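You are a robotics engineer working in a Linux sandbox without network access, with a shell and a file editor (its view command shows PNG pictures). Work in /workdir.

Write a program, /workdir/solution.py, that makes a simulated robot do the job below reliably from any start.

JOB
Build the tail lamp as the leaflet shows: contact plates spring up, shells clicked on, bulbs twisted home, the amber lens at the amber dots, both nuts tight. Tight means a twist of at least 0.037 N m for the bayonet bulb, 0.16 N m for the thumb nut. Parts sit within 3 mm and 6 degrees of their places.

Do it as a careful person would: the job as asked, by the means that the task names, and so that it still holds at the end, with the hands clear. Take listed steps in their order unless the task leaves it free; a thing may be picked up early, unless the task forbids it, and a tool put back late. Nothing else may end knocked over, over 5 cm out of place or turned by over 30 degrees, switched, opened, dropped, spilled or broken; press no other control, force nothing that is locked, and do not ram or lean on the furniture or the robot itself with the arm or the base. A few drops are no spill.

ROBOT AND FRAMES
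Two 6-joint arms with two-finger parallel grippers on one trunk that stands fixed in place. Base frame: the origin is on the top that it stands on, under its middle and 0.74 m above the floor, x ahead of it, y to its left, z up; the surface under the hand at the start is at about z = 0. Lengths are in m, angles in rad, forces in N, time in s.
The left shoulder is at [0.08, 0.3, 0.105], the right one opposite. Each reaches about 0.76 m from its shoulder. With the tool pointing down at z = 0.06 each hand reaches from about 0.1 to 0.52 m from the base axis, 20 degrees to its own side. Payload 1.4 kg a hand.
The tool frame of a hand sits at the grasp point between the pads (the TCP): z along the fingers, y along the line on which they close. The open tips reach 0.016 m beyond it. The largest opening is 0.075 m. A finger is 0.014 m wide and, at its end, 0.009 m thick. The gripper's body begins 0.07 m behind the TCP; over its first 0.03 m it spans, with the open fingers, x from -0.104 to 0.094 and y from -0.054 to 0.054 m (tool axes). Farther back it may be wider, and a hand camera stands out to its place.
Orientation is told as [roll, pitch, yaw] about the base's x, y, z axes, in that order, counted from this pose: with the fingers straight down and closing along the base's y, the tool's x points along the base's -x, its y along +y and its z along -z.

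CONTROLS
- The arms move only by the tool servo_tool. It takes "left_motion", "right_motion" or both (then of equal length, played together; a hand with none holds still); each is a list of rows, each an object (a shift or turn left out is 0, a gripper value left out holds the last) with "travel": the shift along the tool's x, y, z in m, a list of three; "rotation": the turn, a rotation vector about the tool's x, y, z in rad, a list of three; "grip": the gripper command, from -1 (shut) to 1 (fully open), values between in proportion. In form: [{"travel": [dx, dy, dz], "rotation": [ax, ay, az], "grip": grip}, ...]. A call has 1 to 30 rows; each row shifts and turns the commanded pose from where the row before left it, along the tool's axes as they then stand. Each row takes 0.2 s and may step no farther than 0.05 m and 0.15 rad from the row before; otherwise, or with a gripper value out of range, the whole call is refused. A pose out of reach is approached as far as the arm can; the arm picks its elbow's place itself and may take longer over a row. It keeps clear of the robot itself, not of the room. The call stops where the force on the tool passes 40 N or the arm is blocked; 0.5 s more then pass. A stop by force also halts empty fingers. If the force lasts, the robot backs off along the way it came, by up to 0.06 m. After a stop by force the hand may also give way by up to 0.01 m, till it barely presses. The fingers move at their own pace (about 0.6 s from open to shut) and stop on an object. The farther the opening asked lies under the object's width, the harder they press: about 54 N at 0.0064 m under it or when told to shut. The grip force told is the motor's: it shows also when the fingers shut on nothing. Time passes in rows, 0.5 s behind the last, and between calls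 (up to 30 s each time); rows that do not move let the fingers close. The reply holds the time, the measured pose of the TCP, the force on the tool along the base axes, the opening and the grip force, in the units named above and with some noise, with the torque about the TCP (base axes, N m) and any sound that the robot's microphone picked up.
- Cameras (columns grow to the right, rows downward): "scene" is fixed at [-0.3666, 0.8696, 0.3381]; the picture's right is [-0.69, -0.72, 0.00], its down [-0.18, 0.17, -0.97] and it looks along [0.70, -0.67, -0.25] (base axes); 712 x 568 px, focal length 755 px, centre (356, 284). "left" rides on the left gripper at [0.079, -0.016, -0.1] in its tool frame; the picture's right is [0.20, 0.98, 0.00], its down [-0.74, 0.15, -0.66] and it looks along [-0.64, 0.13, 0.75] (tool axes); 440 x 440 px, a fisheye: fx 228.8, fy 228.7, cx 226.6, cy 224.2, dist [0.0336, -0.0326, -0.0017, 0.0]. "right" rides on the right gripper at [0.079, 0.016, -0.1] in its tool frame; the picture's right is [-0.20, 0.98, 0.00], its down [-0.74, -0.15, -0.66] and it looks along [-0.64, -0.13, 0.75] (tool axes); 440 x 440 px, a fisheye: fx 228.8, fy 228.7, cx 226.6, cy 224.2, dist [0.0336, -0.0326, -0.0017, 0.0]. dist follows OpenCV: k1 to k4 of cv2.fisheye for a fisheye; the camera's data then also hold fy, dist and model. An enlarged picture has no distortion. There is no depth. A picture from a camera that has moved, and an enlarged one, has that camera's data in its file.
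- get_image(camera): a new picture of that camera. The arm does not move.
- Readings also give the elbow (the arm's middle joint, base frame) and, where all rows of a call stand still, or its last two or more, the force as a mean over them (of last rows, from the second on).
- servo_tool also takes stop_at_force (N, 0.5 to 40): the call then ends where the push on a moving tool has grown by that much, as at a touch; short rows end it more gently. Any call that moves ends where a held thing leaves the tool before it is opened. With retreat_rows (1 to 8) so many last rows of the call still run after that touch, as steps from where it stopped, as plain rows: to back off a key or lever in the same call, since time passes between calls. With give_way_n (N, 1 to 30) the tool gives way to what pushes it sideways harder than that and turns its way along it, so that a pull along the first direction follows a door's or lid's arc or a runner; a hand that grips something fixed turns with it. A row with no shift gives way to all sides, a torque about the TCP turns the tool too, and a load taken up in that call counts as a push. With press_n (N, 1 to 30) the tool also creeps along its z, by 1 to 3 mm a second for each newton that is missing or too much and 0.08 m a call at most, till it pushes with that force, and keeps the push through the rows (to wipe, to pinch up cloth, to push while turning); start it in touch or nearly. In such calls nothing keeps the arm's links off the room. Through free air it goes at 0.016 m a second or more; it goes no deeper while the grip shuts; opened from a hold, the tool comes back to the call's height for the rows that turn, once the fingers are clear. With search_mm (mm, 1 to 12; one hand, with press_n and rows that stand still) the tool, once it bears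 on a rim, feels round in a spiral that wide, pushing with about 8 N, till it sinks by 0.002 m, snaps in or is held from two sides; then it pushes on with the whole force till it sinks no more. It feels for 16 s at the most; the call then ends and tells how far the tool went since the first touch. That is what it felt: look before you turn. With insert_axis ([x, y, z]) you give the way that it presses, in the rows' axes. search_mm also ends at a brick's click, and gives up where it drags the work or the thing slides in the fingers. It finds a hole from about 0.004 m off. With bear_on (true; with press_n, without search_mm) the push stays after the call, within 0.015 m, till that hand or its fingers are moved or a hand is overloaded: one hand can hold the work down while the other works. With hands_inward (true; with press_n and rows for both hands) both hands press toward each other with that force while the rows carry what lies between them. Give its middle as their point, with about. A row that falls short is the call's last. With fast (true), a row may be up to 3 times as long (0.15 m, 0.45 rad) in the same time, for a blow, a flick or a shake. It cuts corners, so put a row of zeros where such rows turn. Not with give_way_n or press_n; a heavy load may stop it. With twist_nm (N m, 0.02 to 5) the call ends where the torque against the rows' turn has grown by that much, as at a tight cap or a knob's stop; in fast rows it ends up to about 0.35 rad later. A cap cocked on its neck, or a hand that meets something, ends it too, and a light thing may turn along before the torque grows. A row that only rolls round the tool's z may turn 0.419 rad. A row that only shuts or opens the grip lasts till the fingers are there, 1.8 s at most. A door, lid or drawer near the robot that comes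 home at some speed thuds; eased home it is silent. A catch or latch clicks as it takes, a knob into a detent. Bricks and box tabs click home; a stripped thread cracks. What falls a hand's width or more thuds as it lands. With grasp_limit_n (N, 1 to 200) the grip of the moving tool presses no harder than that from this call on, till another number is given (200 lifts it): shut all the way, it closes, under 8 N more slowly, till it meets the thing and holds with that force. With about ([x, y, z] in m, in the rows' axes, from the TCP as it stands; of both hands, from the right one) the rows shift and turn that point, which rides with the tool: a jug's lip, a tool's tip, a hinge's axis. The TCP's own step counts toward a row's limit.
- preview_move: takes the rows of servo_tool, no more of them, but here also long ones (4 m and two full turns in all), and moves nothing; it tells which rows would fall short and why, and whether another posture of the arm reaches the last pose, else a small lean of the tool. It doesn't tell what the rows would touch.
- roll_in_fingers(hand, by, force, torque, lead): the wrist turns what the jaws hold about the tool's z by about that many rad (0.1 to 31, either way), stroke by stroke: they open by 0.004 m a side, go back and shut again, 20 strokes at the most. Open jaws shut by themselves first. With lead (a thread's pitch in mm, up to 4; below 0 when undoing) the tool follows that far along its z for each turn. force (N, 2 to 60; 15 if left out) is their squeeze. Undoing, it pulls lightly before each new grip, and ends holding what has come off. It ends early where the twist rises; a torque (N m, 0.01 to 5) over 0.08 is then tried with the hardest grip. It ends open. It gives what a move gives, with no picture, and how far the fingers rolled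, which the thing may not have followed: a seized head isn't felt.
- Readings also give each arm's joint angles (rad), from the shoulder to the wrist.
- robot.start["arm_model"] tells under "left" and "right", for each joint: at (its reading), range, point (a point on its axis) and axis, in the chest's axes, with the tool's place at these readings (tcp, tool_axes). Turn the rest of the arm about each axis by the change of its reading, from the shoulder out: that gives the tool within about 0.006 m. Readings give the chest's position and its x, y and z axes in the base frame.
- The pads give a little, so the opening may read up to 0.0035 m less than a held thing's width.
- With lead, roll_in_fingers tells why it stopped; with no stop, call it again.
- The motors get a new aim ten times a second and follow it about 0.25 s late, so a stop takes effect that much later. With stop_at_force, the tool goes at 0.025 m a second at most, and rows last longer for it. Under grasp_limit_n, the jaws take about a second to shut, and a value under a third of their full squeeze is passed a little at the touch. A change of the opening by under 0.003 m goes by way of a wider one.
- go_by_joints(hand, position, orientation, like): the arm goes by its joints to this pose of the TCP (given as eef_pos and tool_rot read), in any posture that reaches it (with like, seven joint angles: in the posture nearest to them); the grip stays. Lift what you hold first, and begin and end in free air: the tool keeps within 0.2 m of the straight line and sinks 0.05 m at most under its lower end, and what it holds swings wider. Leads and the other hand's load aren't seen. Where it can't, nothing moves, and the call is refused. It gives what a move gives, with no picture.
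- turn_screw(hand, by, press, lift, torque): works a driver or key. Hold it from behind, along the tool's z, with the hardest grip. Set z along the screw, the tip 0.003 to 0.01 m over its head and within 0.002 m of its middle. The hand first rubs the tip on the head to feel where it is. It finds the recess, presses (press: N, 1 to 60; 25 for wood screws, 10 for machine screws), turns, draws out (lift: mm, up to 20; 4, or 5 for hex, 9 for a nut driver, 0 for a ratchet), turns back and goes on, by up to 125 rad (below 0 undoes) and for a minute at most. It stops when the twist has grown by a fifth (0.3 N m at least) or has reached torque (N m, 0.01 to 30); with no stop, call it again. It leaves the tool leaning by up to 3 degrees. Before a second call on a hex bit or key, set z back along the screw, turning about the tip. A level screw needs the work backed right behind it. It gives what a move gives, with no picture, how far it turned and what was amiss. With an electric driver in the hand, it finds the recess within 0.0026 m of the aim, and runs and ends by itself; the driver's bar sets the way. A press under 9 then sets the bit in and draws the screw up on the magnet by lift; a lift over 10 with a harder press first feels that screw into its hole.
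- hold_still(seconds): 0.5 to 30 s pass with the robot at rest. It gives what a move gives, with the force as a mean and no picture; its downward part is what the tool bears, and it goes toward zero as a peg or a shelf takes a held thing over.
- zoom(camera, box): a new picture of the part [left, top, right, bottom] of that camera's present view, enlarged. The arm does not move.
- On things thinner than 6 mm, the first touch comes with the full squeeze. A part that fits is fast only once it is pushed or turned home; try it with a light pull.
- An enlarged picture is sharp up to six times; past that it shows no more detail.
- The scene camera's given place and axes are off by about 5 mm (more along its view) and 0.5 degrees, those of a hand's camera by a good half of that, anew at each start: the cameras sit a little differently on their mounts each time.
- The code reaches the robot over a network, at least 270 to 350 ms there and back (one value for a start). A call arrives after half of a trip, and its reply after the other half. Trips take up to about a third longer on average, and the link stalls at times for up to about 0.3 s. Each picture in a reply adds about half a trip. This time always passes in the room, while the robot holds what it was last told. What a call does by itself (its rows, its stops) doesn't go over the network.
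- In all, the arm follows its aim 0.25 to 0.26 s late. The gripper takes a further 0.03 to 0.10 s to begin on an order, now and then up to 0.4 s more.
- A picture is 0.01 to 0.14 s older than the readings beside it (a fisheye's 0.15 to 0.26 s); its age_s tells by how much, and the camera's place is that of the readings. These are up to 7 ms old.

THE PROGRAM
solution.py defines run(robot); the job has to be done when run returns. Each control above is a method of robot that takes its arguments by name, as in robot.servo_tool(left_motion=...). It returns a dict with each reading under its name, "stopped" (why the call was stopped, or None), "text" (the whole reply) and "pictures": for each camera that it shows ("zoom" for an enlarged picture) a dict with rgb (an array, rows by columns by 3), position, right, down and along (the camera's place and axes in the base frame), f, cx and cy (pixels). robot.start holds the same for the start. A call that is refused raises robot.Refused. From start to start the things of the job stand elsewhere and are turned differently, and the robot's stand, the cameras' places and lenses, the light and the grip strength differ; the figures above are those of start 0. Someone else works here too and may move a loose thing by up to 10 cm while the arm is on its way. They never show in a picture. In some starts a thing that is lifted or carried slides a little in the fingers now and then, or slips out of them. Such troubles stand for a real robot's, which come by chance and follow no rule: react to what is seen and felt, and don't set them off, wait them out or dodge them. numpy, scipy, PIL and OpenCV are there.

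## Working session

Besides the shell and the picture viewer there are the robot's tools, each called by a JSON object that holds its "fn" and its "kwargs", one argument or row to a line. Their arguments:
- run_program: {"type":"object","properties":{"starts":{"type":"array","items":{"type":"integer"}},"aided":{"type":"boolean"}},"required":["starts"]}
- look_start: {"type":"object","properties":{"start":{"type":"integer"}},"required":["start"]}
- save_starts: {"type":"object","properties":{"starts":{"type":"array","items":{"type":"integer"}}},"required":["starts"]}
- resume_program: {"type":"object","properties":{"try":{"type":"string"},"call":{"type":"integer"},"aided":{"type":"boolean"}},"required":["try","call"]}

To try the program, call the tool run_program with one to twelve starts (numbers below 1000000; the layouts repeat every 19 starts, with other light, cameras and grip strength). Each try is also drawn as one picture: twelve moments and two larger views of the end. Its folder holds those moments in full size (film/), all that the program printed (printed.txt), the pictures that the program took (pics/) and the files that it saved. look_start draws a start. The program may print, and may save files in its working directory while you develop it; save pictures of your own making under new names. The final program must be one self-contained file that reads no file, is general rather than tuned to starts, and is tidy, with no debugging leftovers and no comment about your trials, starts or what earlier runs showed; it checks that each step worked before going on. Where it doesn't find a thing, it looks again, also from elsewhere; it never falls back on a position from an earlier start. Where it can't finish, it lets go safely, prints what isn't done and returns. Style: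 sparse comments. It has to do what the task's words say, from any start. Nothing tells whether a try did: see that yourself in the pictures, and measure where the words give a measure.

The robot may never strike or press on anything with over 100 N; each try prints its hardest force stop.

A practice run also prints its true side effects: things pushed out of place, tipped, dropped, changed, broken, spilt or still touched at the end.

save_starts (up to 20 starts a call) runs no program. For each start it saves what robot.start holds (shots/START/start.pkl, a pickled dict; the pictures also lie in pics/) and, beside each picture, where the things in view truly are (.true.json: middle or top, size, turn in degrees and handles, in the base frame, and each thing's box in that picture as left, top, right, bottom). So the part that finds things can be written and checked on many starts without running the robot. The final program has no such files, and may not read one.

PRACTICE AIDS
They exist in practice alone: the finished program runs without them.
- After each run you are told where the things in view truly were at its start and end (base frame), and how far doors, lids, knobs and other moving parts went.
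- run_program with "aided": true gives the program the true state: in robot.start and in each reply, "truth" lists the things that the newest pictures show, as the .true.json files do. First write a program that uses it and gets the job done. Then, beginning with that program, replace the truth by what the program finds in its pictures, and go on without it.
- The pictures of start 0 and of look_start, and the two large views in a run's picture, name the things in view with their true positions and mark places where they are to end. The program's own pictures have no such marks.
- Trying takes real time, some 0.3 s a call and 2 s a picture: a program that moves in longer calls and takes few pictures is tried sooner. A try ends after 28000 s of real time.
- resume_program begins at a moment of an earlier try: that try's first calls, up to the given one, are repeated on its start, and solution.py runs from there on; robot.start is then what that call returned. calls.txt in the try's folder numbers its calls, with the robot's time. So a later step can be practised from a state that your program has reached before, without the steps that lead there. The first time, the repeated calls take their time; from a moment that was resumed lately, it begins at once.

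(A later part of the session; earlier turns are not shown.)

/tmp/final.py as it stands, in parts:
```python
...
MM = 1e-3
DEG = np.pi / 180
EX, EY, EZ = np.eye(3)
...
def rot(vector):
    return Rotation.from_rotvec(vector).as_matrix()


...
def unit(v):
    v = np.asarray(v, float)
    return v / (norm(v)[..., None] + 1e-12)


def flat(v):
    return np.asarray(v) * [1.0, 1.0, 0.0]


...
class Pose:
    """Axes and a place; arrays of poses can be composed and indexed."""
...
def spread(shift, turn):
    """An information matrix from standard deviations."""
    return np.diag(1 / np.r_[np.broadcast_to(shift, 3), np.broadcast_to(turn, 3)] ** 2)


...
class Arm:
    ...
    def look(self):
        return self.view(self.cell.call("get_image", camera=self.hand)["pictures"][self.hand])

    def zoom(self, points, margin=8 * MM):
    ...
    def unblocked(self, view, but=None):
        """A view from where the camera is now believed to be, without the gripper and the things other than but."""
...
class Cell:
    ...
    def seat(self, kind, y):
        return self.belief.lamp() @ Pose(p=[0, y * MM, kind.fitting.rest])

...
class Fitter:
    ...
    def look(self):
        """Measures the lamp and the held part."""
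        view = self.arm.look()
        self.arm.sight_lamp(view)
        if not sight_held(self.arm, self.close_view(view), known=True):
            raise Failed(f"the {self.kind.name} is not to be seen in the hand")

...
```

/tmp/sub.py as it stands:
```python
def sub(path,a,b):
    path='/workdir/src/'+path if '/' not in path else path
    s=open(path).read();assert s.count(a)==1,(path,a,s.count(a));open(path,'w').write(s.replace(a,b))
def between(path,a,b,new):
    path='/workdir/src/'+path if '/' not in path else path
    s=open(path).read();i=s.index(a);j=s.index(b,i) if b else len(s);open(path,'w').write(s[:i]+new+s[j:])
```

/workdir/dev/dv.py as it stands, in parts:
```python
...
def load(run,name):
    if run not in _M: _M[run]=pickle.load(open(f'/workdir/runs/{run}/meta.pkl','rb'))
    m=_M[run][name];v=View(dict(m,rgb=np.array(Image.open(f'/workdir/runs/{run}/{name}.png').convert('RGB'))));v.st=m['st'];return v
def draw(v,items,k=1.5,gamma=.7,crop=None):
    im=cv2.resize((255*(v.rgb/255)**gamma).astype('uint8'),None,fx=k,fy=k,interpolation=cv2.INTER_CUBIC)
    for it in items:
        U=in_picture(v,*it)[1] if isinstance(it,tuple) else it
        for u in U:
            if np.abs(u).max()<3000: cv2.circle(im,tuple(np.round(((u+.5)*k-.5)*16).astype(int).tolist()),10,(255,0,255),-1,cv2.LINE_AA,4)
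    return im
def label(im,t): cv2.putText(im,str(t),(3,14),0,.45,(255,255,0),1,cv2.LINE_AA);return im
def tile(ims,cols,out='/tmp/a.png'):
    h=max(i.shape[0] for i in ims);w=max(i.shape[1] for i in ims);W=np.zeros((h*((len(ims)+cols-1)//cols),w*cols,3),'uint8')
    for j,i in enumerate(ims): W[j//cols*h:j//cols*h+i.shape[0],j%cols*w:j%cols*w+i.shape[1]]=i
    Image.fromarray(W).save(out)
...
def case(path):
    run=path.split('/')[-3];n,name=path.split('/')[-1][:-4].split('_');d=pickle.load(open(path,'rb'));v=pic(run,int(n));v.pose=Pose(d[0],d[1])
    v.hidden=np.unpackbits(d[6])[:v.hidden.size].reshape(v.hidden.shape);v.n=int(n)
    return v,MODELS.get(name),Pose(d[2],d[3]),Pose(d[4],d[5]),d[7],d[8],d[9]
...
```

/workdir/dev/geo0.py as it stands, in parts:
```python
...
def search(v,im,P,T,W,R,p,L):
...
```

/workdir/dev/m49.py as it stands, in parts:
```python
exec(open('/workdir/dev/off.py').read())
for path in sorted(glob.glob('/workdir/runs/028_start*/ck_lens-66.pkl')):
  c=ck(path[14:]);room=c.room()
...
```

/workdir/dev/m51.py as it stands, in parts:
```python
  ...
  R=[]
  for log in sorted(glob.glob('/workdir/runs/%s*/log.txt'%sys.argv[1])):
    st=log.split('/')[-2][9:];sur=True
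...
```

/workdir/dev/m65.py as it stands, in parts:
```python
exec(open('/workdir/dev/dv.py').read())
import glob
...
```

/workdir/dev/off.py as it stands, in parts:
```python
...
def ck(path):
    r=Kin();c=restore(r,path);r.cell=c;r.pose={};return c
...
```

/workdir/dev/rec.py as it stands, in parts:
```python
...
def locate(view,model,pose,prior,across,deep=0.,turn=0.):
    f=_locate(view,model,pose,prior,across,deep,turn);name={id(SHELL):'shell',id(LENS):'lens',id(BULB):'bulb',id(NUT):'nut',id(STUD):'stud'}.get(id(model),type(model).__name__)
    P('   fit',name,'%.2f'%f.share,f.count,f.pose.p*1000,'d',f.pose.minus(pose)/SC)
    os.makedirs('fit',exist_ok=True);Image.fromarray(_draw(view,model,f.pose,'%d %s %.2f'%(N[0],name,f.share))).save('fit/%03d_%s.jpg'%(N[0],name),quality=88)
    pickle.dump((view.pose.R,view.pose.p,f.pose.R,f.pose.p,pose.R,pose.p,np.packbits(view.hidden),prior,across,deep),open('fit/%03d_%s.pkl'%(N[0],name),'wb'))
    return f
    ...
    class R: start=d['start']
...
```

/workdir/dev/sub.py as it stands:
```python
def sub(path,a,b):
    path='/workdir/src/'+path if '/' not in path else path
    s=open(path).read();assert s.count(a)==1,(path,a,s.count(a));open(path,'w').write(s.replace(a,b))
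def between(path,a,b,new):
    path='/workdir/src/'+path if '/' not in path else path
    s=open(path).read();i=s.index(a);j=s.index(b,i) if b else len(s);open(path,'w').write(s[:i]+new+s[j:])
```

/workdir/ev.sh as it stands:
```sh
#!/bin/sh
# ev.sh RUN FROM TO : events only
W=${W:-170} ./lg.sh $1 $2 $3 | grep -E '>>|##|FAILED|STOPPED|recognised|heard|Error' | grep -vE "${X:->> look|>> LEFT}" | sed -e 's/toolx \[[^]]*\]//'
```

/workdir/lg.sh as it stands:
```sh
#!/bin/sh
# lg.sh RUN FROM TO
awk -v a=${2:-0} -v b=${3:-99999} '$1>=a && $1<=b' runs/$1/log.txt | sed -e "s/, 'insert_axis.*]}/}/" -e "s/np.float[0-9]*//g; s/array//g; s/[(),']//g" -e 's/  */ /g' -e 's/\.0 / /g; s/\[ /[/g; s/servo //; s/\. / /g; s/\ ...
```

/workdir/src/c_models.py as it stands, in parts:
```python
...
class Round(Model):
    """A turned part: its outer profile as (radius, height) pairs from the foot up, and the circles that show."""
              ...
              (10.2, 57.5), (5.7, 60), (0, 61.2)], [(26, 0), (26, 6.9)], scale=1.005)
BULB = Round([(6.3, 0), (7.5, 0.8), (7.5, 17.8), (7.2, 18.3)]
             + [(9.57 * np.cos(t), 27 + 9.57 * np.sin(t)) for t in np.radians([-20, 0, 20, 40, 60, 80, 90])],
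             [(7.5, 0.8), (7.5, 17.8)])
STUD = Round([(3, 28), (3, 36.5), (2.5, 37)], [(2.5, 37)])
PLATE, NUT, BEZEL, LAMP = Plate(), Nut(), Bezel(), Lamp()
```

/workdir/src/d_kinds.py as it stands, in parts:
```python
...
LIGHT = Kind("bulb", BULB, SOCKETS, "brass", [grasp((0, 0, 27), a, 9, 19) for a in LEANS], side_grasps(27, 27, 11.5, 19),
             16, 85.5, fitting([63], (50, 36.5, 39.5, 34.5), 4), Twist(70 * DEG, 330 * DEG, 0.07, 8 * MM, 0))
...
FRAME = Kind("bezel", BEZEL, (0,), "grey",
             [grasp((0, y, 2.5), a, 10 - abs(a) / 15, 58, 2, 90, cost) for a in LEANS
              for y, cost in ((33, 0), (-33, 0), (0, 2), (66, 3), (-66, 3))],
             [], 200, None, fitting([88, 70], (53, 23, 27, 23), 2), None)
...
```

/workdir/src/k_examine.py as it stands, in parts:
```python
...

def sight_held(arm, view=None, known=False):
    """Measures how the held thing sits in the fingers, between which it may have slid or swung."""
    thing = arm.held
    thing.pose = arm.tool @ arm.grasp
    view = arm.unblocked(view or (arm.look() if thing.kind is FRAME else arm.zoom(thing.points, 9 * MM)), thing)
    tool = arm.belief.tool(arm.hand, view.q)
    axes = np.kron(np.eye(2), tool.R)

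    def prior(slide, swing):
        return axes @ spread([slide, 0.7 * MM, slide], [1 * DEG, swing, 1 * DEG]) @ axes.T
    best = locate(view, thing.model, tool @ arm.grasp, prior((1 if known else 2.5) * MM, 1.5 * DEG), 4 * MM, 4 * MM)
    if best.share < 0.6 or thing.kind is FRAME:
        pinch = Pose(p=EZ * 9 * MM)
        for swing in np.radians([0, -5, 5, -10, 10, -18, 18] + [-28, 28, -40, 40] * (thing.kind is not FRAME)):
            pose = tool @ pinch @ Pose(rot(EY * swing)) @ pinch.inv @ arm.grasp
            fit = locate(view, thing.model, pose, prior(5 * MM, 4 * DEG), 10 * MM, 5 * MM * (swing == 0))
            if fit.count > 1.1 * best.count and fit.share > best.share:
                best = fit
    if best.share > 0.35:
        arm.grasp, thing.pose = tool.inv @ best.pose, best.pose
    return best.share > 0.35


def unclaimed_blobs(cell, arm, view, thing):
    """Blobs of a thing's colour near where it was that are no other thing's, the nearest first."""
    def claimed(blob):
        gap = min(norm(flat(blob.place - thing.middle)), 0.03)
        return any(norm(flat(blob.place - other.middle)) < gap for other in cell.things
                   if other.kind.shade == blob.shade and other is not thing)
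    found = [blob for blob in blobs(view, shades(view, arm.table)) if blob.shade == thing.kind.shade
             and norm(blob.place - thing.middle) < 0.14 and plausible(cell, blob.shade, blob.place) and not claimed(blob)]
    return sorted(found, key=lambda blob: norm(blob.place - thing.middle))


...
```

```bash
cd /workdir; for s in 39 45 49; do echo == $s; X='>> LEFT|turned|stroke' W=130 ./ev.sh 029_start$s 500 900 | grep -E 'nut' | head -32; done
```

```text
== 39
536 ## examine thumb nut [252.6 15.2 7.4] 0.93
539 recognised thumb nut 0.81 [251.6 12.7 1.1] 0
539 ## take thumb nut [251.6 12.7 7.4] tilt 0 left cost 1.6 lean 0 final 127
550 >> look thumb_nut 125 l est [-1.4 -0.9 56.4] tilt 1 true -2 -3 58 36 1
553 >> look thumb_nut 125 l est [-1.7 -0.3 45.5] tilt 0 true -2 -2 47 36 1
557 >> pressed thumb_nut 125 l est [-0.5 -1.1 35.5] tilt 0 true -1 -2 37 36 1
559 >> STUCK thumb_nut 125 l est [-0.9 11.7 35.6] tilt 0 true -2 9 37 36 0
562 >> look thumb_nut 125 l est [1.5 -0.6 45.6] tilt 1 true 1 -2 46 37 0
567 >> pressed thumb_nut 125 l est [-0.8 -0.2 35.6] tilt 0 true -2 -1 37 35 1
569 >> STUCK thumb_nut 125 l est [-1 11.8 36.4] tilt 0 true -2 9 37 35 1
572 >> look thumb_nut 125 l est [-0.1 0.1 45.2] tilt 0 true -1 -1 46 35 1
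577 >> pressed thumb_nut 125 l est [-0.1 0.4 35.6] tilt 0 true -2 -1 37 36 0
582 >> STUCK thumb_nut 125 l est [-0.2 10.1 36.2] tilt 3 true 0 7 37 38 1
585 >> look thumb_nut 125 l est [0.7 -0.3 46.7] tilt 0 true 2 -1 47 37 2
591 >> pressed thumb_nut 125 l est [0.3 1.1 33.5] tilt 0 true 0 0 34 37 0
593 >> STUCK thumb_nut 125 l est [0.5 8.1 35.7] tilt 2 true 1 5 37 37 1
596 >> look thumb_nut 125 l est [-1.9 -2.2 45.1] tilt 0 true -1 -3 45 37 1
600 >> pressed thumb_nut 125 l est [0 -0.2 33.2] tilt 0 true 0 0 34 38 0
605 >> STUCK thumb_nut 125 l est [-0.5 6 35.8] tilt 3 true 0 3 36 38 2
605 FAILED in run the thumb nut does not go into its place
612 ## examine thumb nut [251 14.5 14.5] 1.00
615 recognised thumb nut 0.82 [252 12.5 1.8] 0
615 ## take thumb nut [252 12.5 7.4] tilt 0 left cost 1.6 lean 0 final 127
627 >> look thumb_nut 125 l est [-0.4 0.6 56.1] tilt 1 true 1 -1 57 38 1
630 >> look thumb_nut 125 l est [-0.9 -0.8 45.6] tilt 0 true 0 -2 46 38 1
636 >> pressed thumb_nut 125 l est [-0.3 -1.3 35.6] tilt 0 true 0 -2 37 39 1
638 >> STUCK thumb_nut 125 l est [-1.2 12 36 ] tilt 0 true -1 10 37 38 1
641 >> look thumb_nut 125 l est [0.7 0.3 45.4] tilt 0 true 2 -1 46 39 1
646 >> pressed thumb_nut 125 l est [-0.4 -0.4 35.5] tilt 0 true -1 -2 37 39 0
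648 >> STUCK thumb_nut 125 l est [-0.2 11.8 37.1] tilt 0 true 0 9 38 39 0
651 >> look thumb_nut 125 l est [-0.3 -0.4 45.4] tilt 0 true 0 -1 46 39 1
655 >> pressed thumb_nut 125 l est [-0.1 0.6 33 ] tilt 0 true 0 0 34 39 0
== 45
534 ## examine thumb nut [217.1 -396.2 7.4] 0.88
537 recognised thumb nut 0.77 [218.5 -396.7 -1 ] 1
537 ## take thumb nut [218.5 -396.7 7.4] tilt 0 right cost 1.4 lean 0 final 165
549 >> look thumb_nut 125 r est [-1.6 -2.6 53.7] tilt 1 true -1 -3 54 -17 1
552 >> look thumb_nut 125 r est [-1.6 -1.9 45.3] tilt 0 true -1 -3 46 -18 1
557 >> pressed thumb_nut 125 r est [-0.2 -0.6 35.6] tilt 0 true -1 -2 37 -18 1
559 >> STUCK thumb_nut 125 r est [-0 11.7 36.9] tilt 1 true 0 10 37 -19 1
562 >> look thumb_nut 125 r est [0.8 0.5 45.2] tilt 1 true 1 0 46 -18 1
568 >> pressed thumb_nut 125 r est [0.1 -0.7 35.8] tilt 0 true 0 -2 37 -19 1
570 >> STUCK thumb_nut 125 r est [-0.6 11.9 38.2] tilt 0 true -1 9 39 -19 1
573 >> look thumb_nut 125 r est [-0.9 -1.1 46.7] tilt 0 true -1 -1 47 -19 1
577 >> pressed thumb_nut 125 r est [-0.6 -0.3 35.5] tilt 0 true -1 -2 37 -19 0
583 >> entered thumb_nut 125 r est [0.7 1.8 33.7] tilt 1 true 0 0 34 -17 0
639 ## examine thumb nut [358.3 -581.8 7.4] 1.00
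643 recognised thumb nut 0.79 [361 -581.2 0 ] 0
643 ## take thumb nut [361 -581.2 7.4] tilt 0 right cost 1.2 lean 0 final 157
654 >> look thumb_nut -125 r est [2 -0.2 58.8] tilt 0 true 2 0 58 151 1
657 >> look thumb_nut -125 r est [-2 -0.3 43.6] tilt 0 true -1 0 43 151 1
663 >> pressed thumb_nut -125 r est [-0.1 -0.6 34.3] tilt 0 true 0 0 34 152 0
666 >> entered thumb_nut -125 r est [0.2 -0 34.4] tilt 0 true 0 0 34 151 0
== 49
501 >> look thumb_nut 125 r est [0.3 2.4 44.8] tilt 0 true 1 3 45 -6 1
507 >> pressed thumb_nut 125 r est [0.1 -0.8 36.3] tilt 0 true 0 2 37 -6 1
513 >> entered thumb_nut 125 r est [-1.5 -0.2 34.2] tilt 1 true -1 0 34 -2 2
567 ## examine thumb nut [405.8 -684.6 7.4] 0.67
571 recognised thumb nut 0.81 [407.2 -681.3 2 ] 0
571 ## take thumb nut [407.2 -681.3 7.4] tilt 0 right cost 4.9 lean 0 final 157
582 >> look thumb_nut -125 r est [2.3 2.3 54.5] tilt 0 true 2 3 55 29 1
585 >> look thumb_nut -125 r est [2.3 1.4 46.5] tilt 0 true 2 2 47 28 1
591 >> pressed thumb_nut -125 r est [0.5 -0.3 33.4] tilt 0 true -1 0 34 27 0
594 >> entered thumb_nut -125 r est [0.6 -0.8 33.9] tilt 0 true 0 0 34 27 0
```

```bash
cd /workdir; cat > dev/m69.py <<'E'
exec(open('/workdir/dev/dv.py').read())
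rows=[]
for run in sorted(glob.glob('/workdir/runs/029_start*'))+sorted(glob.glob('/workdir/runs/028_start*')):
    last=None;stud=None;lamp=None
    for l in open(run+'/log.txt'):
        w=l.split()
        if len(w)>3 and w[1]=='fit' and w[2]=='stud': stud=w[3]+'/'+w[4]
        if len(w)>3 and w[1]=='fit' and w[2]=='Lamp': lamp=w[3]+'/'+w[4]
        if '>> look thumb' in l: last=int(w[0]);look=l
        if '>> pressed thumb' in l and last:
            n=[float(x) for x in re.findall(r'-?\d+\.?\d*',l.split('est')[1].replace('np.float64',''))];m=[float(x) for x in re.findall(r'-?\d+\.?\d*',look.split('est')[1])]
            if len(n)<8 or len(m)<8: continue
            d=pickle.load(open(f'{run}/fit/{last:03d}_nut.pkl','rb'));s=unit(flat(d[1]-d[3]));c=np.cross(EZ,s)
            e=(np.array(n[4:7])-n[:3]+np.array(m[4:7])-m[:3])/2
            print(run[-11:],w[0],w[4],w[5],'toward cam %.1f across %.1f dz %.1f'%(e@s,e@c,e[2]),'cam dir',s[:2].round(1),'press est',n[:3],'true',n[4:7],'stud',stud,'lamp',lamp)
E
python3 dev/m69.py
```

```text
029_start38 551 125 l toward cam 1.8 across 0.4 dz 0.8 cam dir [ 0.5 -0.9] press est [-1.1, 1.5, 33.4] true [0.0, 0.0, 34.0] stud 0.43/58 lamp 0.88/72
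029_start38 649 -125 r toward cam -0.7 across -0.0 dz -0.7 cam dir [-1.  -0.1] press est [-1.0, -0.2, 34.3] true [0.0, 0.0, 34.0] stud 0.82/9 lamp 0.89/147
029_start39 557 125 l toward cam 0.9 across -1.1 dz 1.5 cam dir [ 0.6 -0.8] press est [-0.5, -1.1, 35.5] true [-1.0, -2.0, 37.0] stud 0.53/72 lamp 0.92/71
029_start39 567 125 l toward cam 0.5 across -1.3 dz 0.9 cam dir [ 0.5 -0.8] press est [-0.8, -0.2, 35.6] true [-2.0, -1.0, 37.0] stud 0.53/73 lamp 0.86/70
029_start39 577 125 l toward cam 0.3 across -1.9 dz 1.1 cam dir [ 0.5 -0.8] press est [-0.1, 0.4, 35.6] true [-2.0, -1.0, 37.0] stud 0.42/57 lamp 0.88/70
029_start39 591 125 l toward cam 1.0 across -0.0 dz 0.4 cam dir [ 0.5 -0.9] press est [0.3, 1.1, 33.5] true [0.0, 0.0, 34.0] stud 0.56/77 lamp 0.82/69
029_start39 600 125 l toward cam 0.5 across 0.2 dz 0.3 cam dir [ 0.5 -0.9] press est [0.0, -0.2, 33.2] true [0.0, 0.0, 34.0] stud 0.39/53 lamp 0.85/71
029_start39 636 125 l toward cam 1.1 across -0.0 dz 0.9 cam dir [ 0.6 -0.8] press est [-0.3, -1.3, 35.6] true [0.0, -2.0, 37.0] stud 0.50/69 lamp 0.88/69
029_start39 646 125 l toward cam 1.4 across -0.6 dz 1.1 cam dir [ 0.6 -0.8] press est [-0.4, -0.4, 35.5] true [-1.0, -2.0, 37.0] stud 0.51/70 lamp 0.89/68
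029_start39 655 125 l toward cam 0.6 across -0.2 dz 0.8 cam dir [ 0.6 -0.8] press est [-0.1, 0.6, 33.0] true [0.0, 0.0, 34.0] stud 0.53/72 lamp 0.89/67
029_start39 754 -125 l toward cam -0.1 across -0.5 dz 0.2 cam dir [-0.9 -0.4] press est [-0.4, -0.0, 33.4] true [0.0, 0.0, 34.0] stud 0.54/15 lamp 0.97/180
029_start40 522 125 r toward cam 1.1 across 0.9 dz 0.5 cam dir [ 0.7 -0.7] press est [-1.3, -0.7, 33.5] true [1.0, 0.0, 34.0] stud 1.00/17 lamp 0.92/76
029_start40 602 -125 r toward cam 0.6 across -0.0 dz 0.5 cam dir [-1.  -0.1] press est [0.4, -0.6, 33.9] true [0.0, 0.0, 34.0] stud 1.00/9 lamp 0.99/158
029_start41 485 125 l toward cam 0.1 across 0.1 dz 1.4 cam dir [ 0.7 -0.8] press est [-0.6, -0.1, 33.0] true [0.0, 0.0, 34.0] stud 1.00/15 lamp 0.99/66
029_start41 579 -125 l toward cam 0.7 across -0.4 dz 0.1 cam dir [-0.9 -0.5] press est [-0.2, -0.0, 33.8] true [-1.0, 0.0, 34.0] stud 0.77/20 lamp 0.92/172
029_start42 498 125 l toward cam -0.1 across -0.2 dz 1.6 cam dir [ 0.9 -0.5] press est [-0.5, 0.9, 32.9] true [-1.0, 0.0, 34.0] stud 1.00/24 lamp 0.93/112
029_start42 585 -125 l toward cam 0.5 across 0.0 dz 0.2 cam dir [-0.9 -0.5] press est [-0.2, -0.3, 34.1] true [-1.0, 0.0, 34.0] stud 0.92/11 lamp 0.98/179
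029_start44 500 125 l toward cam 0.8 across 0.1 dz 0.6 cam dir [ 0.8 -0.6] press est [-0.5, 0.0, 33.6] true [0.0, 0.0, 34.0] stud 0.93/13 lamp 0.76/87
029_start44 509 125 l toward cam 0.4 across -0.4 dz 1.0 cam dir [ 0.8 -0.6] press est [0.2, -1.4, 35.8] true [0.0, -2.0, 37.0] stud 0.85/50 lamp 0.80/84
029_start44 518 125 l toward cam 0.5 across -0.2 dz 0.8 cam dir [ 0.8 -0.6] press est [-0.3, -0.2, 33.4] true [0.0, 0.0, 34.0] stud 0.89/25 lamp 0.74/85
029_start44 610 -125 l toward cam 1.0 across -0.9 dz -0.1 cam dir [-0.9 -0.5] press est [0.5, -0.0, 34.2] true [-1.0, 0.0, 34.0] stud 1.00/33 lamp 0.95/169
029_start45 557 125 r toward cam 0.8 across -1.0 dz 1.1 cam dir [ 0.8 -0.7] press est [-0.2, -0.6, 35.6] true [-1.0, -2.0, 37.0] stud 1.00/17 lamp 0.93/71
029_start45 568 125 r toward cam 0.7 across -0.6 dz 1.0 cam dir [ 0.7 -0.7] press est [0.1, -0.7, 35.8] true [0.0, -2.0, 37.0] stud 0.91/10 lamp 0.81/89
029_start45 577 125 r toward cam 0.4 across -0.8 dz 0.9 cam dir [ 0.7 -0.7] press est [-0.6, -0.3, 35.5] true [-1.0, -2.0, 37.0] stud 0.58/14 lamp 0.85/82
029_start45 663 -125 r toward cam -0.6 across -0.4 dz -0.4 cam dir [-1.  -0.1] press est [-0.1, -0.6, 34.3] true [0.0, 0.0, 34.0] stud 0.00/0 lamp 0.97/141
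029_start46 585 125 l toward cam -0.4 across 0.1 dz 0.4 cam dir [ 0.2 -1. ] press est [-0.2, -0.5, 33.4] true [0.0, 0.0, 34.0] stud 0.46/63 lamp 1.00/90
029_start46 594 125 l toward cam 1.0 across -0.2 dz 0.4 cam dir [ 0.2 -1. ] press est [-0.7, -0.2, 36.0] true [-1.0, -1.0, 37.0] stud 0.49/67 lamp 0.99/88
029_start46 603 125 l toward cam 0.6 across 0.1 dz 0.4 cam dir [ 0.2 -1. ] press est [-0.3, -0.0, 33.6] true [0.0, 0.0, 34.0] stud 0.45/61 lamp 0.98/88
029_start46 647 125 l toward cam -0.9 across 1.6 dz 1.2 cam dir [ 0.2 -1. ] press est [0.1, -0.7, 35.3] true [2.0, 1.0, 37.0] stud 0.38/52 lamp 1.00/90
029_start46 658 125 l toward cam -0.2 across 0.4 dz 1.2 cam dir [ 0.2 -1. ] press est [-0.3, -0.3, 32.9] true [0.0, 0.0, 34.0] stud 0.47/64 lamp 1.00/89
029_start46 760 -125 r toward cam -0.0 across -0.3 dz 0.6 cam dir [-1.  -0.1] press est [-0.0, 0.1, 33.2] true [0.0, 0.0, 34.0] stud 0.50/7 lamp 0.89/139
029_start49 487 125 r toward cam -0.3 across 1.1 dz 0.8 cam dir [ 0.6 -0.8] press est [-0.3, -0.2, 36.1] true [0.0, 2.0, 37.0] stud 0.46/63 lamp 0.97/69
029_start49 496 125 r toward cam -0.3 across 1.3 dz 0.3 cam dir [ 0.6 -0.8] press est [0.1, 0.0, 36.1] true [1.0, 2.0, 37.0] stud 0.64/88 lamp 0.80/70
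029_start49 507 125 r toward cam -1.1 across 1.3 dz 0.5 cam dir [ 0.6 -0.8] press est [0.1, -0.8, 36.3] true [0.0, 2.0, 37.0] stud 0.71/97 lamp 0.93/69
029_start49 591 -125 r toward cam 0.9 across -0.5 dz 0.6 cam dir [-1. -0.] press est [0.5, -0.3, 33.4] true [-1.0, 0.0, 34.0] stud 0.84/69 lamp 0.79/123
028_start13 246 125 r toward cam -0.8 across 0.4 dz 0.8 cam dir [ 0.7 -0.7] press est [0.5, -1.2, 35.1] true [0.0, -1.0, 36.0] stud 0.44/60 lamp 0.95/73
028_start13 255 125 r toward cam -0.2 across 0.6 dz 0.7 cam dir [ 0.7 -0.7] press est [0.0, -1.1, 34.9] true [0.0, -1.0, 36.0] stud 0.45/61 lamp 0.93/78
028_start13 269 125 r toward cam 0.5 across -0.9 dz 1.0 cam dir [ 0.7 -0.7] press est [0.8, -1.3, 34.6] true [0.0, -3.0, 36.0] stud 0.62/84 lamp 0.83/82
028_start13 283 125 r toward cam 0.2 across -0.5 dz 0.8 cam dir [ 0.7 -0.7] press est [-0.4, -0.6, 35.0] true [-1.0, -2.0, 36.0] stud 0.39/52 lamp 0.90/87
028_start13 316 125 r toward cam 3.5 across -0.5 dz 3.2 cam dir [ 0.7 -0.7] press est [0.5, 0.6, 33.1] true [2.0, -3.0, 36.0] stud 0.49/67 lamp 0.81/71
028_start13 327 125 r toward cam 3.5 across -0.9 dz 3.1 cam dir [ 0.7 -0.7] press est [-1.0, -1.1, 33.0] true [0.0, -5.0, 36.0] stud 0.37/50 lamp 0.72/80
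028_start13 341 125 r toward cam 1.9 across -1.4 dz 1.2 cam dir [ 0.7 -0.7] press est [0.0, 0.6, 34.3] true [0.0, -3.0, 36.0] stud 0.48/65 lamp 0.80/78
028_start13 353 125 r toward cam 2.0 across -1.2 dz 1.1 cam dir [ 0.7 -0.7] press est [-0.8, -0.4, 34.5] true [0.0, -4.0, 36.0] stud 0.51/69 lamp 0.77/82
028_start13 388 125 r toward cam 3.3 across -1.1 dz 3.5 cam dir [ 0.7 -0.7] press est [0.2, -1.4, 32.7] true [1.0, -5.0, 36.0] stud 0.41/56 lamp 0.82/77
028_start13 397 125 r toward cam 2.7 across -1.1 dz 3.0 cam dir [ 0.7 -0.7] press est [-0.5, -1.5, 33.0] true [0.0, -5.0, 36.0] stud 0.56/76 lamp 0.75/81
028_start13 411 125 r toward cam 1.7 across -0.9 dz 1.3 cam dir [ 0.7 -0.7] press est [-0.7, -1.6, 34.2] true [-1.0, -4.0, 36.0] stud 0.47/64 lamp 0.91/75
028_start13 424 125 r toward cam 1.3 across -0.3 dz 1.0 cam dir [ 0.7 -0.7] press est [-0.2, -0.7, 34.7] true [0.0, -3.0, 36.0] stud 0.46/62 lamp 0.75/80
028_start13 458 -125 r toward cam 1.6 across 0.3 dz 2.7 cam dir [-0.8  0.5] press est [0.5, -1.0, 31.0] true [-1.0, 0.0, 34.0] stud 1.00/29 lamp 1.00/118
028_start15 494 125 l toward cam 2.2 across 0.1 dz 3.2 cam dir [ 0.5 -0.9] press est [-0.4, 1.0, 30.6] true [0.0, 0.0, 34.0] stud 0.53/72 lamp 0.96/70
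028_start16 239 125 l toward cam 1.7 across -0.1 dz 1.7 cam dir [ 0.7 -0.7] press est [0.2, 0.0, 34.3] true [2.0, -3.0, 36.0] stud 0.40/54 lamp 0.90/71
028_start16 248 125 l toward cam 1.3 across 0.2 dz 1.7 cam dir [ 0.7 -0.7] press est [-0.6, -0.6, 34.3] true [1.0, -2.0, 36.0] stud 0.50/67 lamp 0.98/65
028_start16 261 125 l toward cam 2.8 across -0.4 dz 1.2 cam dir [ 0.7 -0.7] press est [-0.1, -0.6, 34.7] true [2.0, -4.0, 36.0] stud 0.57/76 lamp 1.00/66
028_start16 428 -125 l toward cam -1.1 across -0.4 dz 1.8 cam dir [-0.5 -0.9] press est [-0.3, -0.3, 38.3] true [0.0, 1.0, 40.0] stud 0.81/30 lamp 0.95/130
028_start16 437 -125 l toward cam -0.4 across -0.1 dz 1.6 cam dir [-0.5 -0.9] press est [-1.1, 0.1, 38.0] true [-1.0, 0.0, 40.0] stud 0.00/0 lamp 0.93/128
028_start16 451 -125 l toward cam -0.0 across 0.2 dz 1.1 cam dir [-0.5 -0.8] press est [-0.3, 0.3, 38.1] true [0.0, 0.0, 39.0] stud 0.00/0 lamp 0.94/128
028_start17 335 125 l toward cam 1.5 across 0.2 dz 1.5 cam dir [ 0.6 -0.8] press est [-1.2, 0.6, 32.3] true [0.0, 0.0, 34.0] stud 0.56/76 lamp 1.00/66
028_start17 345 125 l toward cam 1.1 across 0.5 dz 1.5 cam dir [ 0.6 -0.8] press est [-0.5, 0.5, 32.3] true [0.0, 0.0, 34.0] stud 0.63/85 lamp 0.96/65
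028_start17 357 125 l toward cam 3.5 across 0.1 dz 3.1 cam dir [ 0.6 -0.8] press est [-1.3, -0.2, 32.7] true [1.0, -3.0, 36.0] stud 0.52/70 lamp 0.97/64
028_start17 370 125 l toward cam 4.4 across -0.8 dz 3.7 cam dir [ 0.6 -0.8] press est [-0.5, -0.8, 32.2] true [1.0, -5.0, 36.0] stud 0.56/75 lamp 1.00/64
028_start17 406 125 l toward cam 3.2 across 0.4 dz 5.9 cam dir [ 0.6 -0.8] press est [0.1, -0.4, 31.0] true [2.0, -3.0, 37.0] stud 0.42/57 lamp 0.99/68
028_start17 416 125 l toward cam 3.4 across -0.1 dz 5.0 cam dir [ 0.6 -0.8] press est [0.1, -0.2, 31.3] true [2.0, -3.0, 36.0] stud 0.51/69 lamp 0.97/68
/028_start2 330 125 r toward cam 0.1 across 0.5 dz 2.3 cam dir [ 0.7 -0.7] press est [-0.4, -0.6, 31.5] true [0.0, 0.0, 34.0] stud 0.50/67 lamp 0.82/81
/028_start2 439 -125 r toward cam 4.1 across 0.7 dz 5.4 cam dir [-0.8  0.6] press est [-1.1, 0.0, 31.8] true [-5.0, 2.0, 37.0] stud 0.86/12 lamp 1.00/109
/028_start2 448 -125 r toward cam 3.8 across 0.9 dz 5.1 cam dir [-0.8  0.6] press est [-0.3, 0.1, 31.8] true [-4.0, 2.0, 37.0] stud 0.83/15 lamp 1.00/109
/028_start2 460 -125 r toward cam 3.6 across 0.4 dz 5.3 cam dir [-0.8  0.6] press est [-0.7, 0.1, 31.5] true [-4.0, 2.0, 37.0] stud 0.83/10 lamp 1.00/110
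/028_start2 472 -125 r toward cam 3.9 across 0.3 dz 5.0 cam dir [-0.8  0.6] press est [-0.7, -0.3, 31.7] true [-4.0, 2.0, 37.0] stud 0.00/0 lamp 0.99/109
/028_start2 505 -125 r toward cam 1.2 across 1.0 dz 1.8 cam dir [-0.8  0.6] press est [-0.7, -0.0, 34.5] true [-3.0, 0.0, 36.0] stud 1.00/29 lamp 0.98/103
/028_start2 514 -125 r toward cam 1.5 across 0.9 dz 1.3 cam dir [-0.8  0.6] press est [1.1, -0.3, 32.4] true [-1.0, 0.0, 34.0] stud 0.94/17 lamp 0.98/105
/028_start2 527 -125 r toward cam 0.8 across 0.4 dz 0.4 cam dir [-0.8  0.6] press est [0.8, 0.1, 32.7] true [0.0, 0.0, 34.0] stud 0.95/21 lamp 0.97/99
/028_start5 376 125 l toward cam 1.3 across 0.2 dz 1.8 cam dir [ 0.4 -0.9] press est [-1.0, 0.3, 32.1] true [0.0, 0.0, 34.0] stud 0.41/55 lamp 0.96/69
/028_start5 483 -125 r toward cam 0.4 across -0.6 dz 0.6 cam dir [-0.8  0.6] press est [0.3, -0.6, 32.8] true [0.0, 0.0, 34.0] stud 0.97/34 lamp 0.91/100
/028_start7 410 125 r toward cam 0.5 across 1.1 dz 2.6 cam dir [ 0.8 -0.6] press est [-1.6, -1.0, 31.0] true [1.0, 0.0, 34.0] stud 0.94/32 lamp 0.90/99
/028_start7 522 -125 r toward cam 1.5 across -0.2 dz 2.9 cam dir [-1.  -0.3] press est [1.3, -0.1, 30.9] true [0.0, 0.0, 34.0] stud 0.97/33 lamp 0.98/153
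/028_start8 513 125 l toward cam 1.1 across -0.0 dz 3.1 cam dir [ 0.2 -1. ] press est [-1.5, 0.1, 30.6] true [-1.0, 0.0, 34.0] stud 0.52/71 lamp 0.98/84
/028_start9 356 125 r toward cam 0.5 across -0.2 dz 2.3 cam dir [ 0.9 -0.5] press est [0.1, -0.3, 31.1] true [0.0, 0.0, 34.0] stud 0.82/14 lamp 0.75/89
/028_start9 365 125 r toward cam 0.7 across 0.1 dz 2.5 cam dir [ 0.9 -0.5] press est [-1.3, -1.4, 34.2] true [-1.0, -1.0, 37.0] stud 0.83/48 lamp 0.78/94
/028_start9 530 -125 r toward cam 1.0 across -0.3 dz 1.5 cam dir [-1.  -0.3] press est [0.5, -0.6, 32.3] true [0.0, 0.0, 34.0] stud 0.50/10 lamp 0.96/159
```

```bash
cd /workdir; for k in bulb contact_plate socket_shell; do echo == $k; for r in runs/029_start*; do grep -hE ">> (pressed|entered|STUCK) $k" $r/log.txt | sed -e 's/np.float64//g; s/  */ /g; s/\[ /[/; s/socket_shell\|contact_plate\|bulb//' | awk -v r=${r: -2} '{ if($3=="pressed"){p=$0; n=$1} else if($1-n>1||$3=="STUCK") print r,p,"  =>",$3,$7,$8,$9,$11,$13,$14,$15,$17}'; done; grep -hE ">> pressed $k" runs/029_start*/log.txt | wc -l; done | cut -c1-150; grep -hE ">> (pressed) .*lens" runs/029_start*/log.txt | awk '{print $(NF-2)}' | sort | uniq -c; grep -h "heard: pop" runs/029_start*/log.txt | cut -c1-200
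```

```text
== bulb
38 274 >> pressed  66 l est [-1.4 0.5 43.8] tilt 0 true 0 0 44 168.0 4   => entered [-2.9 0.5 33.9] 1 0 0 37 0
38 333 >> pressed  0 l est [-0.8 -0.5 44. ] tilt 0 true 0 0 44 -170.0 4   => entered [-1.4 -3.6 34.6] 14 0 0 36 2
38 385 >> pressed  -66 l est [-0.6 0. 43.2] tilt 0 true -1 -3 44 -102.0 14   => entered [-1.7 -0.1 37.3] 2 0 0 36 0
39 243 >> pressed  66 l est [-0.4 0.6 43.3] tilt 0 true 0 -2 46 62.0 1   => entered [-1. -2.8 34.1] 13 0 0 36 0
39 286 >> pressed  0 l est [-0.3 -0.3 45.1] tilt 0 true 0 -1 44 -86.0 3   => entered [-1.7 -0.8 37.4] 1 0 0 36 0
39 343 >> pressed  -66 l est [-0.1 0.2 43.8] tilt 0 true 0 0 44 -47.0 4   => entered [0.1 2.3 37. tilt true 0 0 -52.0
40 236 >> pressed  66 r est [-1.9 -1.2 44.3] tilt 0 true 0 0 44 150.0 3   => entered [-1.5 1.7 38. tilt true 0 0 150.0
40 273 >> pressed  0 r est [-0.8 -1.1 45.6] tilt 0 true 0 0 45 167.0 2   => entered [-0.8 2.9 37.2] 7 0 0 36 0
40 312 >> pressed  -66 r est [-1.3 0.3 43.8] tilt 0 true 0 -2 45 76.0 2   => entered [0.3 -0.3 36.2] 0 0 0 36 0
41 239 >> pressed  66 l est [-0.6 -0.4 43.6] tilt 0 true 0 -2 45 4.0 1   => entered [-1.2 2.8 33.6] 1 1 0 36 0
42 228 >> pressed  66 l est [0. 0.6 43.1] tilt 0 true 0 0 43 166.0 2   => entered [-0.2 -0.8 35.4] 3 1 0 37 0
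42 271 >> pressed  0 l est [0.5 -0.9 44.9] tilt 1 true 0 -1 45 12.0 3   => entered [-0.6 -1.2 36.7] 1 0 0 36 0
42 319 >> pressed  -66 l est [-0.4 -0. 44.2] tilt 0 true 0 -2 46 -129.0 2   => entered [-1.3 2.1 37. tilt true 0 0 -128.0
43 321 >> pressed  66 l est [-0.4 1. 41.5] tilt 0 true 1 0 41 -158.0 4   => entered [0.6 2.5 38.6] 7 0 0 36 0
43 456 >> pressed  0 l est [-0.5 0.6 42.6] tilt 0 true 0 -1 45 160.0 1   => entered [-1.5 -0.1 34.5] 1 0 0 36 0
44 302 >> pressed  -66 l est [0.5 0.7 43.2] tilt 0 true 0 -1 45 -45.0 2   => entered [0.1 3. 34.5] 0 0 0 36 0
45 247 >> pressed  66 r est [2.3 0.8 44.8] tilt 1 true 1 0 45 88.0 4   => entered [-0.1 0.2 36.7] 1 0 0 36 0
45 289 >> pressed  0 r est [0.1 0.4 44.4] tilt 0 true 1 -2 47 21.0 1   => entered [-3. 3. 37.1] 7 1 0 36 0
46 304 >> pressed  0 r est [-1.9 1.4 46.3] tilt 1 true -3 0 47 23.0 0   => STUCK [-0. 1.2 44.9] 7 2 0 42 13
46 316 >> pressed  0 r est [2.7 1.1 44.7] tilt 1 true 1 0 43 23.0 8   => entered [-3.3 -1.1 36.8] 16 0 0 36 2
46 363 >> pressed  -66 r est [-0.1 0.3 46.5] tilt 0 true 1 -1 46 169.0 2   => entered [0.2 0.1 37.2] 5 1 -1 36 6
31
== contact_plate
40 97 >> pressed  0 r est [-0.6 -0.8 21.3] tilt 0 true 0 -1 20 90.0 3   => entered [-0.3 -0.6 20.5] 1 0 -1 20 2
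41 101 >> pressed  0 l est [-0.8 1.2 21.1] tilt 0 true 0 1 20 -120.0 1   => entered [-1.9 0.1 20.9] 2 0 1 20 1
43 177 >> pressed  66 l est [-1. 0.1 22.3] tilt 0 true 0 2 23 -105.0 1   => STUCK [-1.8 0.4 22. tilt true -1 2 -105.0
44 95 >> pressed  0 l est [-0.9 1.8 22.4] tilt 1 true -1 1 20 -151.0 3   => entered [-1.5 0.8 21.1] 2 0 1 20 1
46 100 >> pressed  0 l est [1.1 -0.6 25.9] tilt 0 true 4 2 23 -60.0 2   => STUCK [2.9 1. 23.5] 2 4 2 23 1
36
== socket_shell
38 215 >> pressed  0 l est [-1.3 0.2 22.2] tilt 0 true 1 2 23 -36.0 1   => entered [-1.3 -0.1 15.5] 0 0 0 16 0
39 164 >> pressed  -66 l est [-1. 0.7 16.4] tilt 0 true 0 -1 17 130.0 0   => entered [-1.3 0. 15.8] 1 0 0 16 1
41 211 >> pressed  66 l est [0.6 0.3 20.9] tilt 0 true 0 -1 21 32.0 1   => entered [0.3 0.7 15.9] 1 0 0 16 0
42 201 >> pressed  66 l est [-1.6 -0.3 16.4] tilt 0 true -1 -1 15 84.0 5   => entered [-1.6 -1.1 15.6] 1 -1 0 16 2
43 215 >> pressed  -66 l est [-2.3 -0.5 22.4] tilt 1 true 0 1 23 -12.0 0   => entered [-2.9 -2.5 16.1] 1 0 0 16 0
43 243 >> pressed  0 l est [-1.9 -0.2 18.2] tilt 0 true 0 1 18 49.0 1   => entered [-1.7 -0.8 15.7] 0 0 0 16 0
43 270 >> pressed  66 l est [0.2 -0.1 22.7] tilt 0 true 2 0 23 14.0 0   => entered [-1.2 -0. 16.1] 0 0 0 16 0
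44 202 >> pressed  66 l est [-1.7 0.5 22.7] tilt 0 true -2 0 22 145.0 1   => entered [0.4 0.2 16.2] 3 0 0 16 0
45 218 >> pressed  66 r est [-0.1 0.2 22.2] tilt 0 true 0 -2 23 49.0 1   => entered [-0.1 1.8 15.2] 1 0 0 16 0
46 212 >> pressed  0 l est [-0.7 1.2 22.5] tilt 0 true -1 1 22 34.0 1   => entered [-0.5 -1.5 15.8] 1 0 0 16 0
30
     25 16
      2 17
      1 18
      1 23
386   l 20 t895 [359.3  40.4  70.3] F [0 1 2] Tz-0.03 w17.6 {'search_mm': 3, 'press_n': 8} stopped in row 20 (left hand): it sank and bears again, or is held from two sides; the commanded pose is now 
163   sync l [353.9  88.3  38.4]  ['heard: pop']
387   l 23 t942 [356.2  96.6  66.8] F [ 6 -3  1] Tz-0.03 w28.1   ['heard: pop']
321   r 15 t722 [360.8  -2.8  66.5] F [-5 -5 -2] Tz-0.06 w17.2 {'twist_nm': 0.07, 'press_n': 4} stopped in row 3 (right hand): the torque grew by the amount asked; the commanded pose is now the measur
364   r 20 t815 [364.5 -69.7  69.8] F [-1 -1  3] Tz-0.01 w17.2 {'search_mm': 3, 'press_n': 8} stopped in row 20 (right hand): it sank and bears again, or is held from two sides; the commanded pose is 
```

```bash
cd /workdir; cat > dev/p30.py <<'E'
exec(open('/workdir/dev/sub.py').read())
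between('k_examine.py','def sight_held','def unclaimed_blobs','''def sight_held(arm, view=None, known=False):
    """Measures how the held thing sits in the fingers, between which it may have slid or swung; a globe also rolls."""
    thing = arm.held
    thing.pose = arm.tool @ arm.grasp
    view = arm.unblocked(view or (arm.look() if thing.kind is FRAME else arm.zoom(thing.points, 9 * MM)), thing)
    tool, pinch, rolls = arm.belief.tool(arm.hand, view.q), Pose(p=EZ * 9 * MM), thing.kind is LIGHT

    def fit(turn, slide, swing, across, deep):
        pose, tilt = tool @ pinch @ Pose(rot(np.radians(turn))) @ pinch.inv @ arm.grasp, swing if rolls else 1 * DEG
        at_pinch = np.kron(np.eye(2), tool.R.T)
        at_pinch[:3, 3:] = tool.R.T @ np.cross(tool(pinch.p) - pose.p, np.eye(3))
        prior = at_pinch.T @ spread([slide, 0.7 * MM, slide], [tilt, swing, tilt]) @ at_pinch
        return locate(view, thing.model, pose, prior, across, deep)
    best = fit(np.zeros(3), (1 if known else 2.5) * MM, (1.5 if known else 2.5) * DEG, 4 * MM, 4 * MM)
    if best.share < 0.6 or thing.kind is FRAME:
        swings = [0, -5, 5, -10, 10, -18, 18] + [-28, 28, -40, 40] * (thing.kind is not FRAME)
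        for turn in [EY * a for a in swings] + [(a, b, 0) for a in (-8, 8, -16, 16) for b in (0, -12, 12)] * rolls:
            other = fit(turn, 5 * MM, 4 * DEG, 10 * MM, 5 * MM * (not any(turn)))
            if other.count > 1.1 * best.count and other.share > best.share:
                best = other
    if best.share > 0.35:
        arm.grasp, thing.pose = tool.inv @ best.pose, best.pose
    return best.share > 0.35


''')
sub('c_models.py','''BULB = Round([(6.3, 0), (7.5, 0.8), (7.5, 17.8), (7.2, 18.3)]
             + [(9.57 * np.cos(t), 27 + 9.57 * np.sin(t)) for t in np.radians([-20, 0, 20, 40, 60, 80, 90])],
             [(7.5, 0.8), (7.5, 17.8)])
''','''GLASS = [(7.5, 17.8), (7.2, 18.3)] + [(9.57 * np.cos(t), 27 + 9.57 * np.sin(t)) for t in np.radians([-20, 0, 20, 40, 60, 80, 90])]
BULB, GLOBE = Round([(6.3, 0), (7.5, 0.8)] + GLASS, [(7.5, 0.8), (7.5, 17.8)]), Round(GLASS, [(7.5, 17.8)])
''')
E
python3 dev/p30.py; cat > dev/m70.py <<'E'
exec(open('/workdir/dev/off.py').read())
# held-bulb fits: new sight_held on recorded first-fit cases; globe fit after a seek
class A: pass
ims=[]
for run in sorted(glob.glob('/workdir/runs/029_start*')):
    L=open(run+'/log.txt').read().split('\n');name=run.split('/')[-1]
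    if not glob.glob(run+'/ck_bulb*.pkl'): continue
    for i,l in enumerate(L):
        if re.search(r'>> (entered|STUCK) bulb',l):
            n=int(l.split()[0])-1;f=f'{run}/fit/{n:03d}_bulb.pkl'
            if not os.path.exists(f): continue
            y=int(l.split()[4]);c=ck(name+'/'+sorted(glob.glob(run+'/ck_bulb*.pkl'))[0].split('/')[-1])
            v,m,pose,*_=case(f)
            k=max(int(x.split('/')[-1].split('_')[0]) for x in glob.glob(run+'/fit/*_shell.pkl') if int(x.split('/')[-1].split('_')[0])<n)
            d=pickle.load(open(f'{run}/fit/{k:03d}_shell.pkl','rb'));seat=Pose(d[2],flat(d[3])+EZ*.0365)
            fit=locate(v,GLOBE,seat,spread([1.5*MM,1.5*MM,5*MM],1*DEG),6*MM)
            print(name[-2:],n,'%.2f'%fit.share,fit.count,(fit.pose.p-flat(seat.p))*1000,l.split('true')[1])
            ims.append(label(cv2.resize(draw(v,[(GLOBE,fit.pose)],1),(260,260)),name[-2:]+' %d'%n))
tile(ims,6)
E
python3 dev/m70.py
```

```text
38 277 0.48 16 [-0.69 -1.57 36.53]  0 0 37 171.0 0
38 336 0.87 39 [-0.45  0.84 36.53]  0 0 36 -172.0 2
38 388 0.74 31 [-1.02  0.2  36.7 ]  0 0 36 -97.0 0
39 246 0.60 25 [-0.73  0.01 37.31]  0 0 36 61.0 0
39 289 0.80 37 [-1.7  -0.37 37.54]  0 0 36 -86.0 0
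39 346 0.76 34 [-0.39  1.08 37.79]  0 0 36 -52.0 0
40 239 0.70 28 [ 0.47 -0.29 36.97]  0 0 36 150.0 0
40 276 0.90 38 [ 0.41  0.51 36.73]  0 0 36 166.0 0
40 315 0.79 31 [ 0.47 -0.19 36.61]  0 0 36 75.0 0
41 242 0.77 33 [ 0.    0.67 36.88]  1 0 36 3.0 0
42 231 0.93 38 [-0.79 -0.46 36.37]  1 0 37 168.0 0
42 274 0.83 34 [-0.78 -0.9  36.76]  0 0 36 10.0 0
42 322 0.66 27 [-0.35  0.02 36.57]  0 0 36 -128.0 0
43 324 0.93 41 [ 0.07  0.96 36.69]  0 0 36 -157.0 0
43 459 0.82 27 [-1.18  0.19 35.9 ]  0 0 36 159.0 0
44 305 0.76 25 [ 0.37  0.25 37.89]  0 0 36 -51.0 0
45 250 0.80 32 [ 0.24 -0.34 37.  ]  0 0 36 90.0 0
45 292 0.67 26 [-0.32 -0.12 38.17]  1 0 36 22.0 0
46 307 0.56 38 [-1.44  1.03 30.46]  2 0 42 23.0 13
46 319 0.30 9 [-0.1  -0.06 37.2 ]  0 0 36 22.0 2
46 366 0.76 35 [ 0.99 -1.03 36.12]  1 -1 36 171.0 6
```

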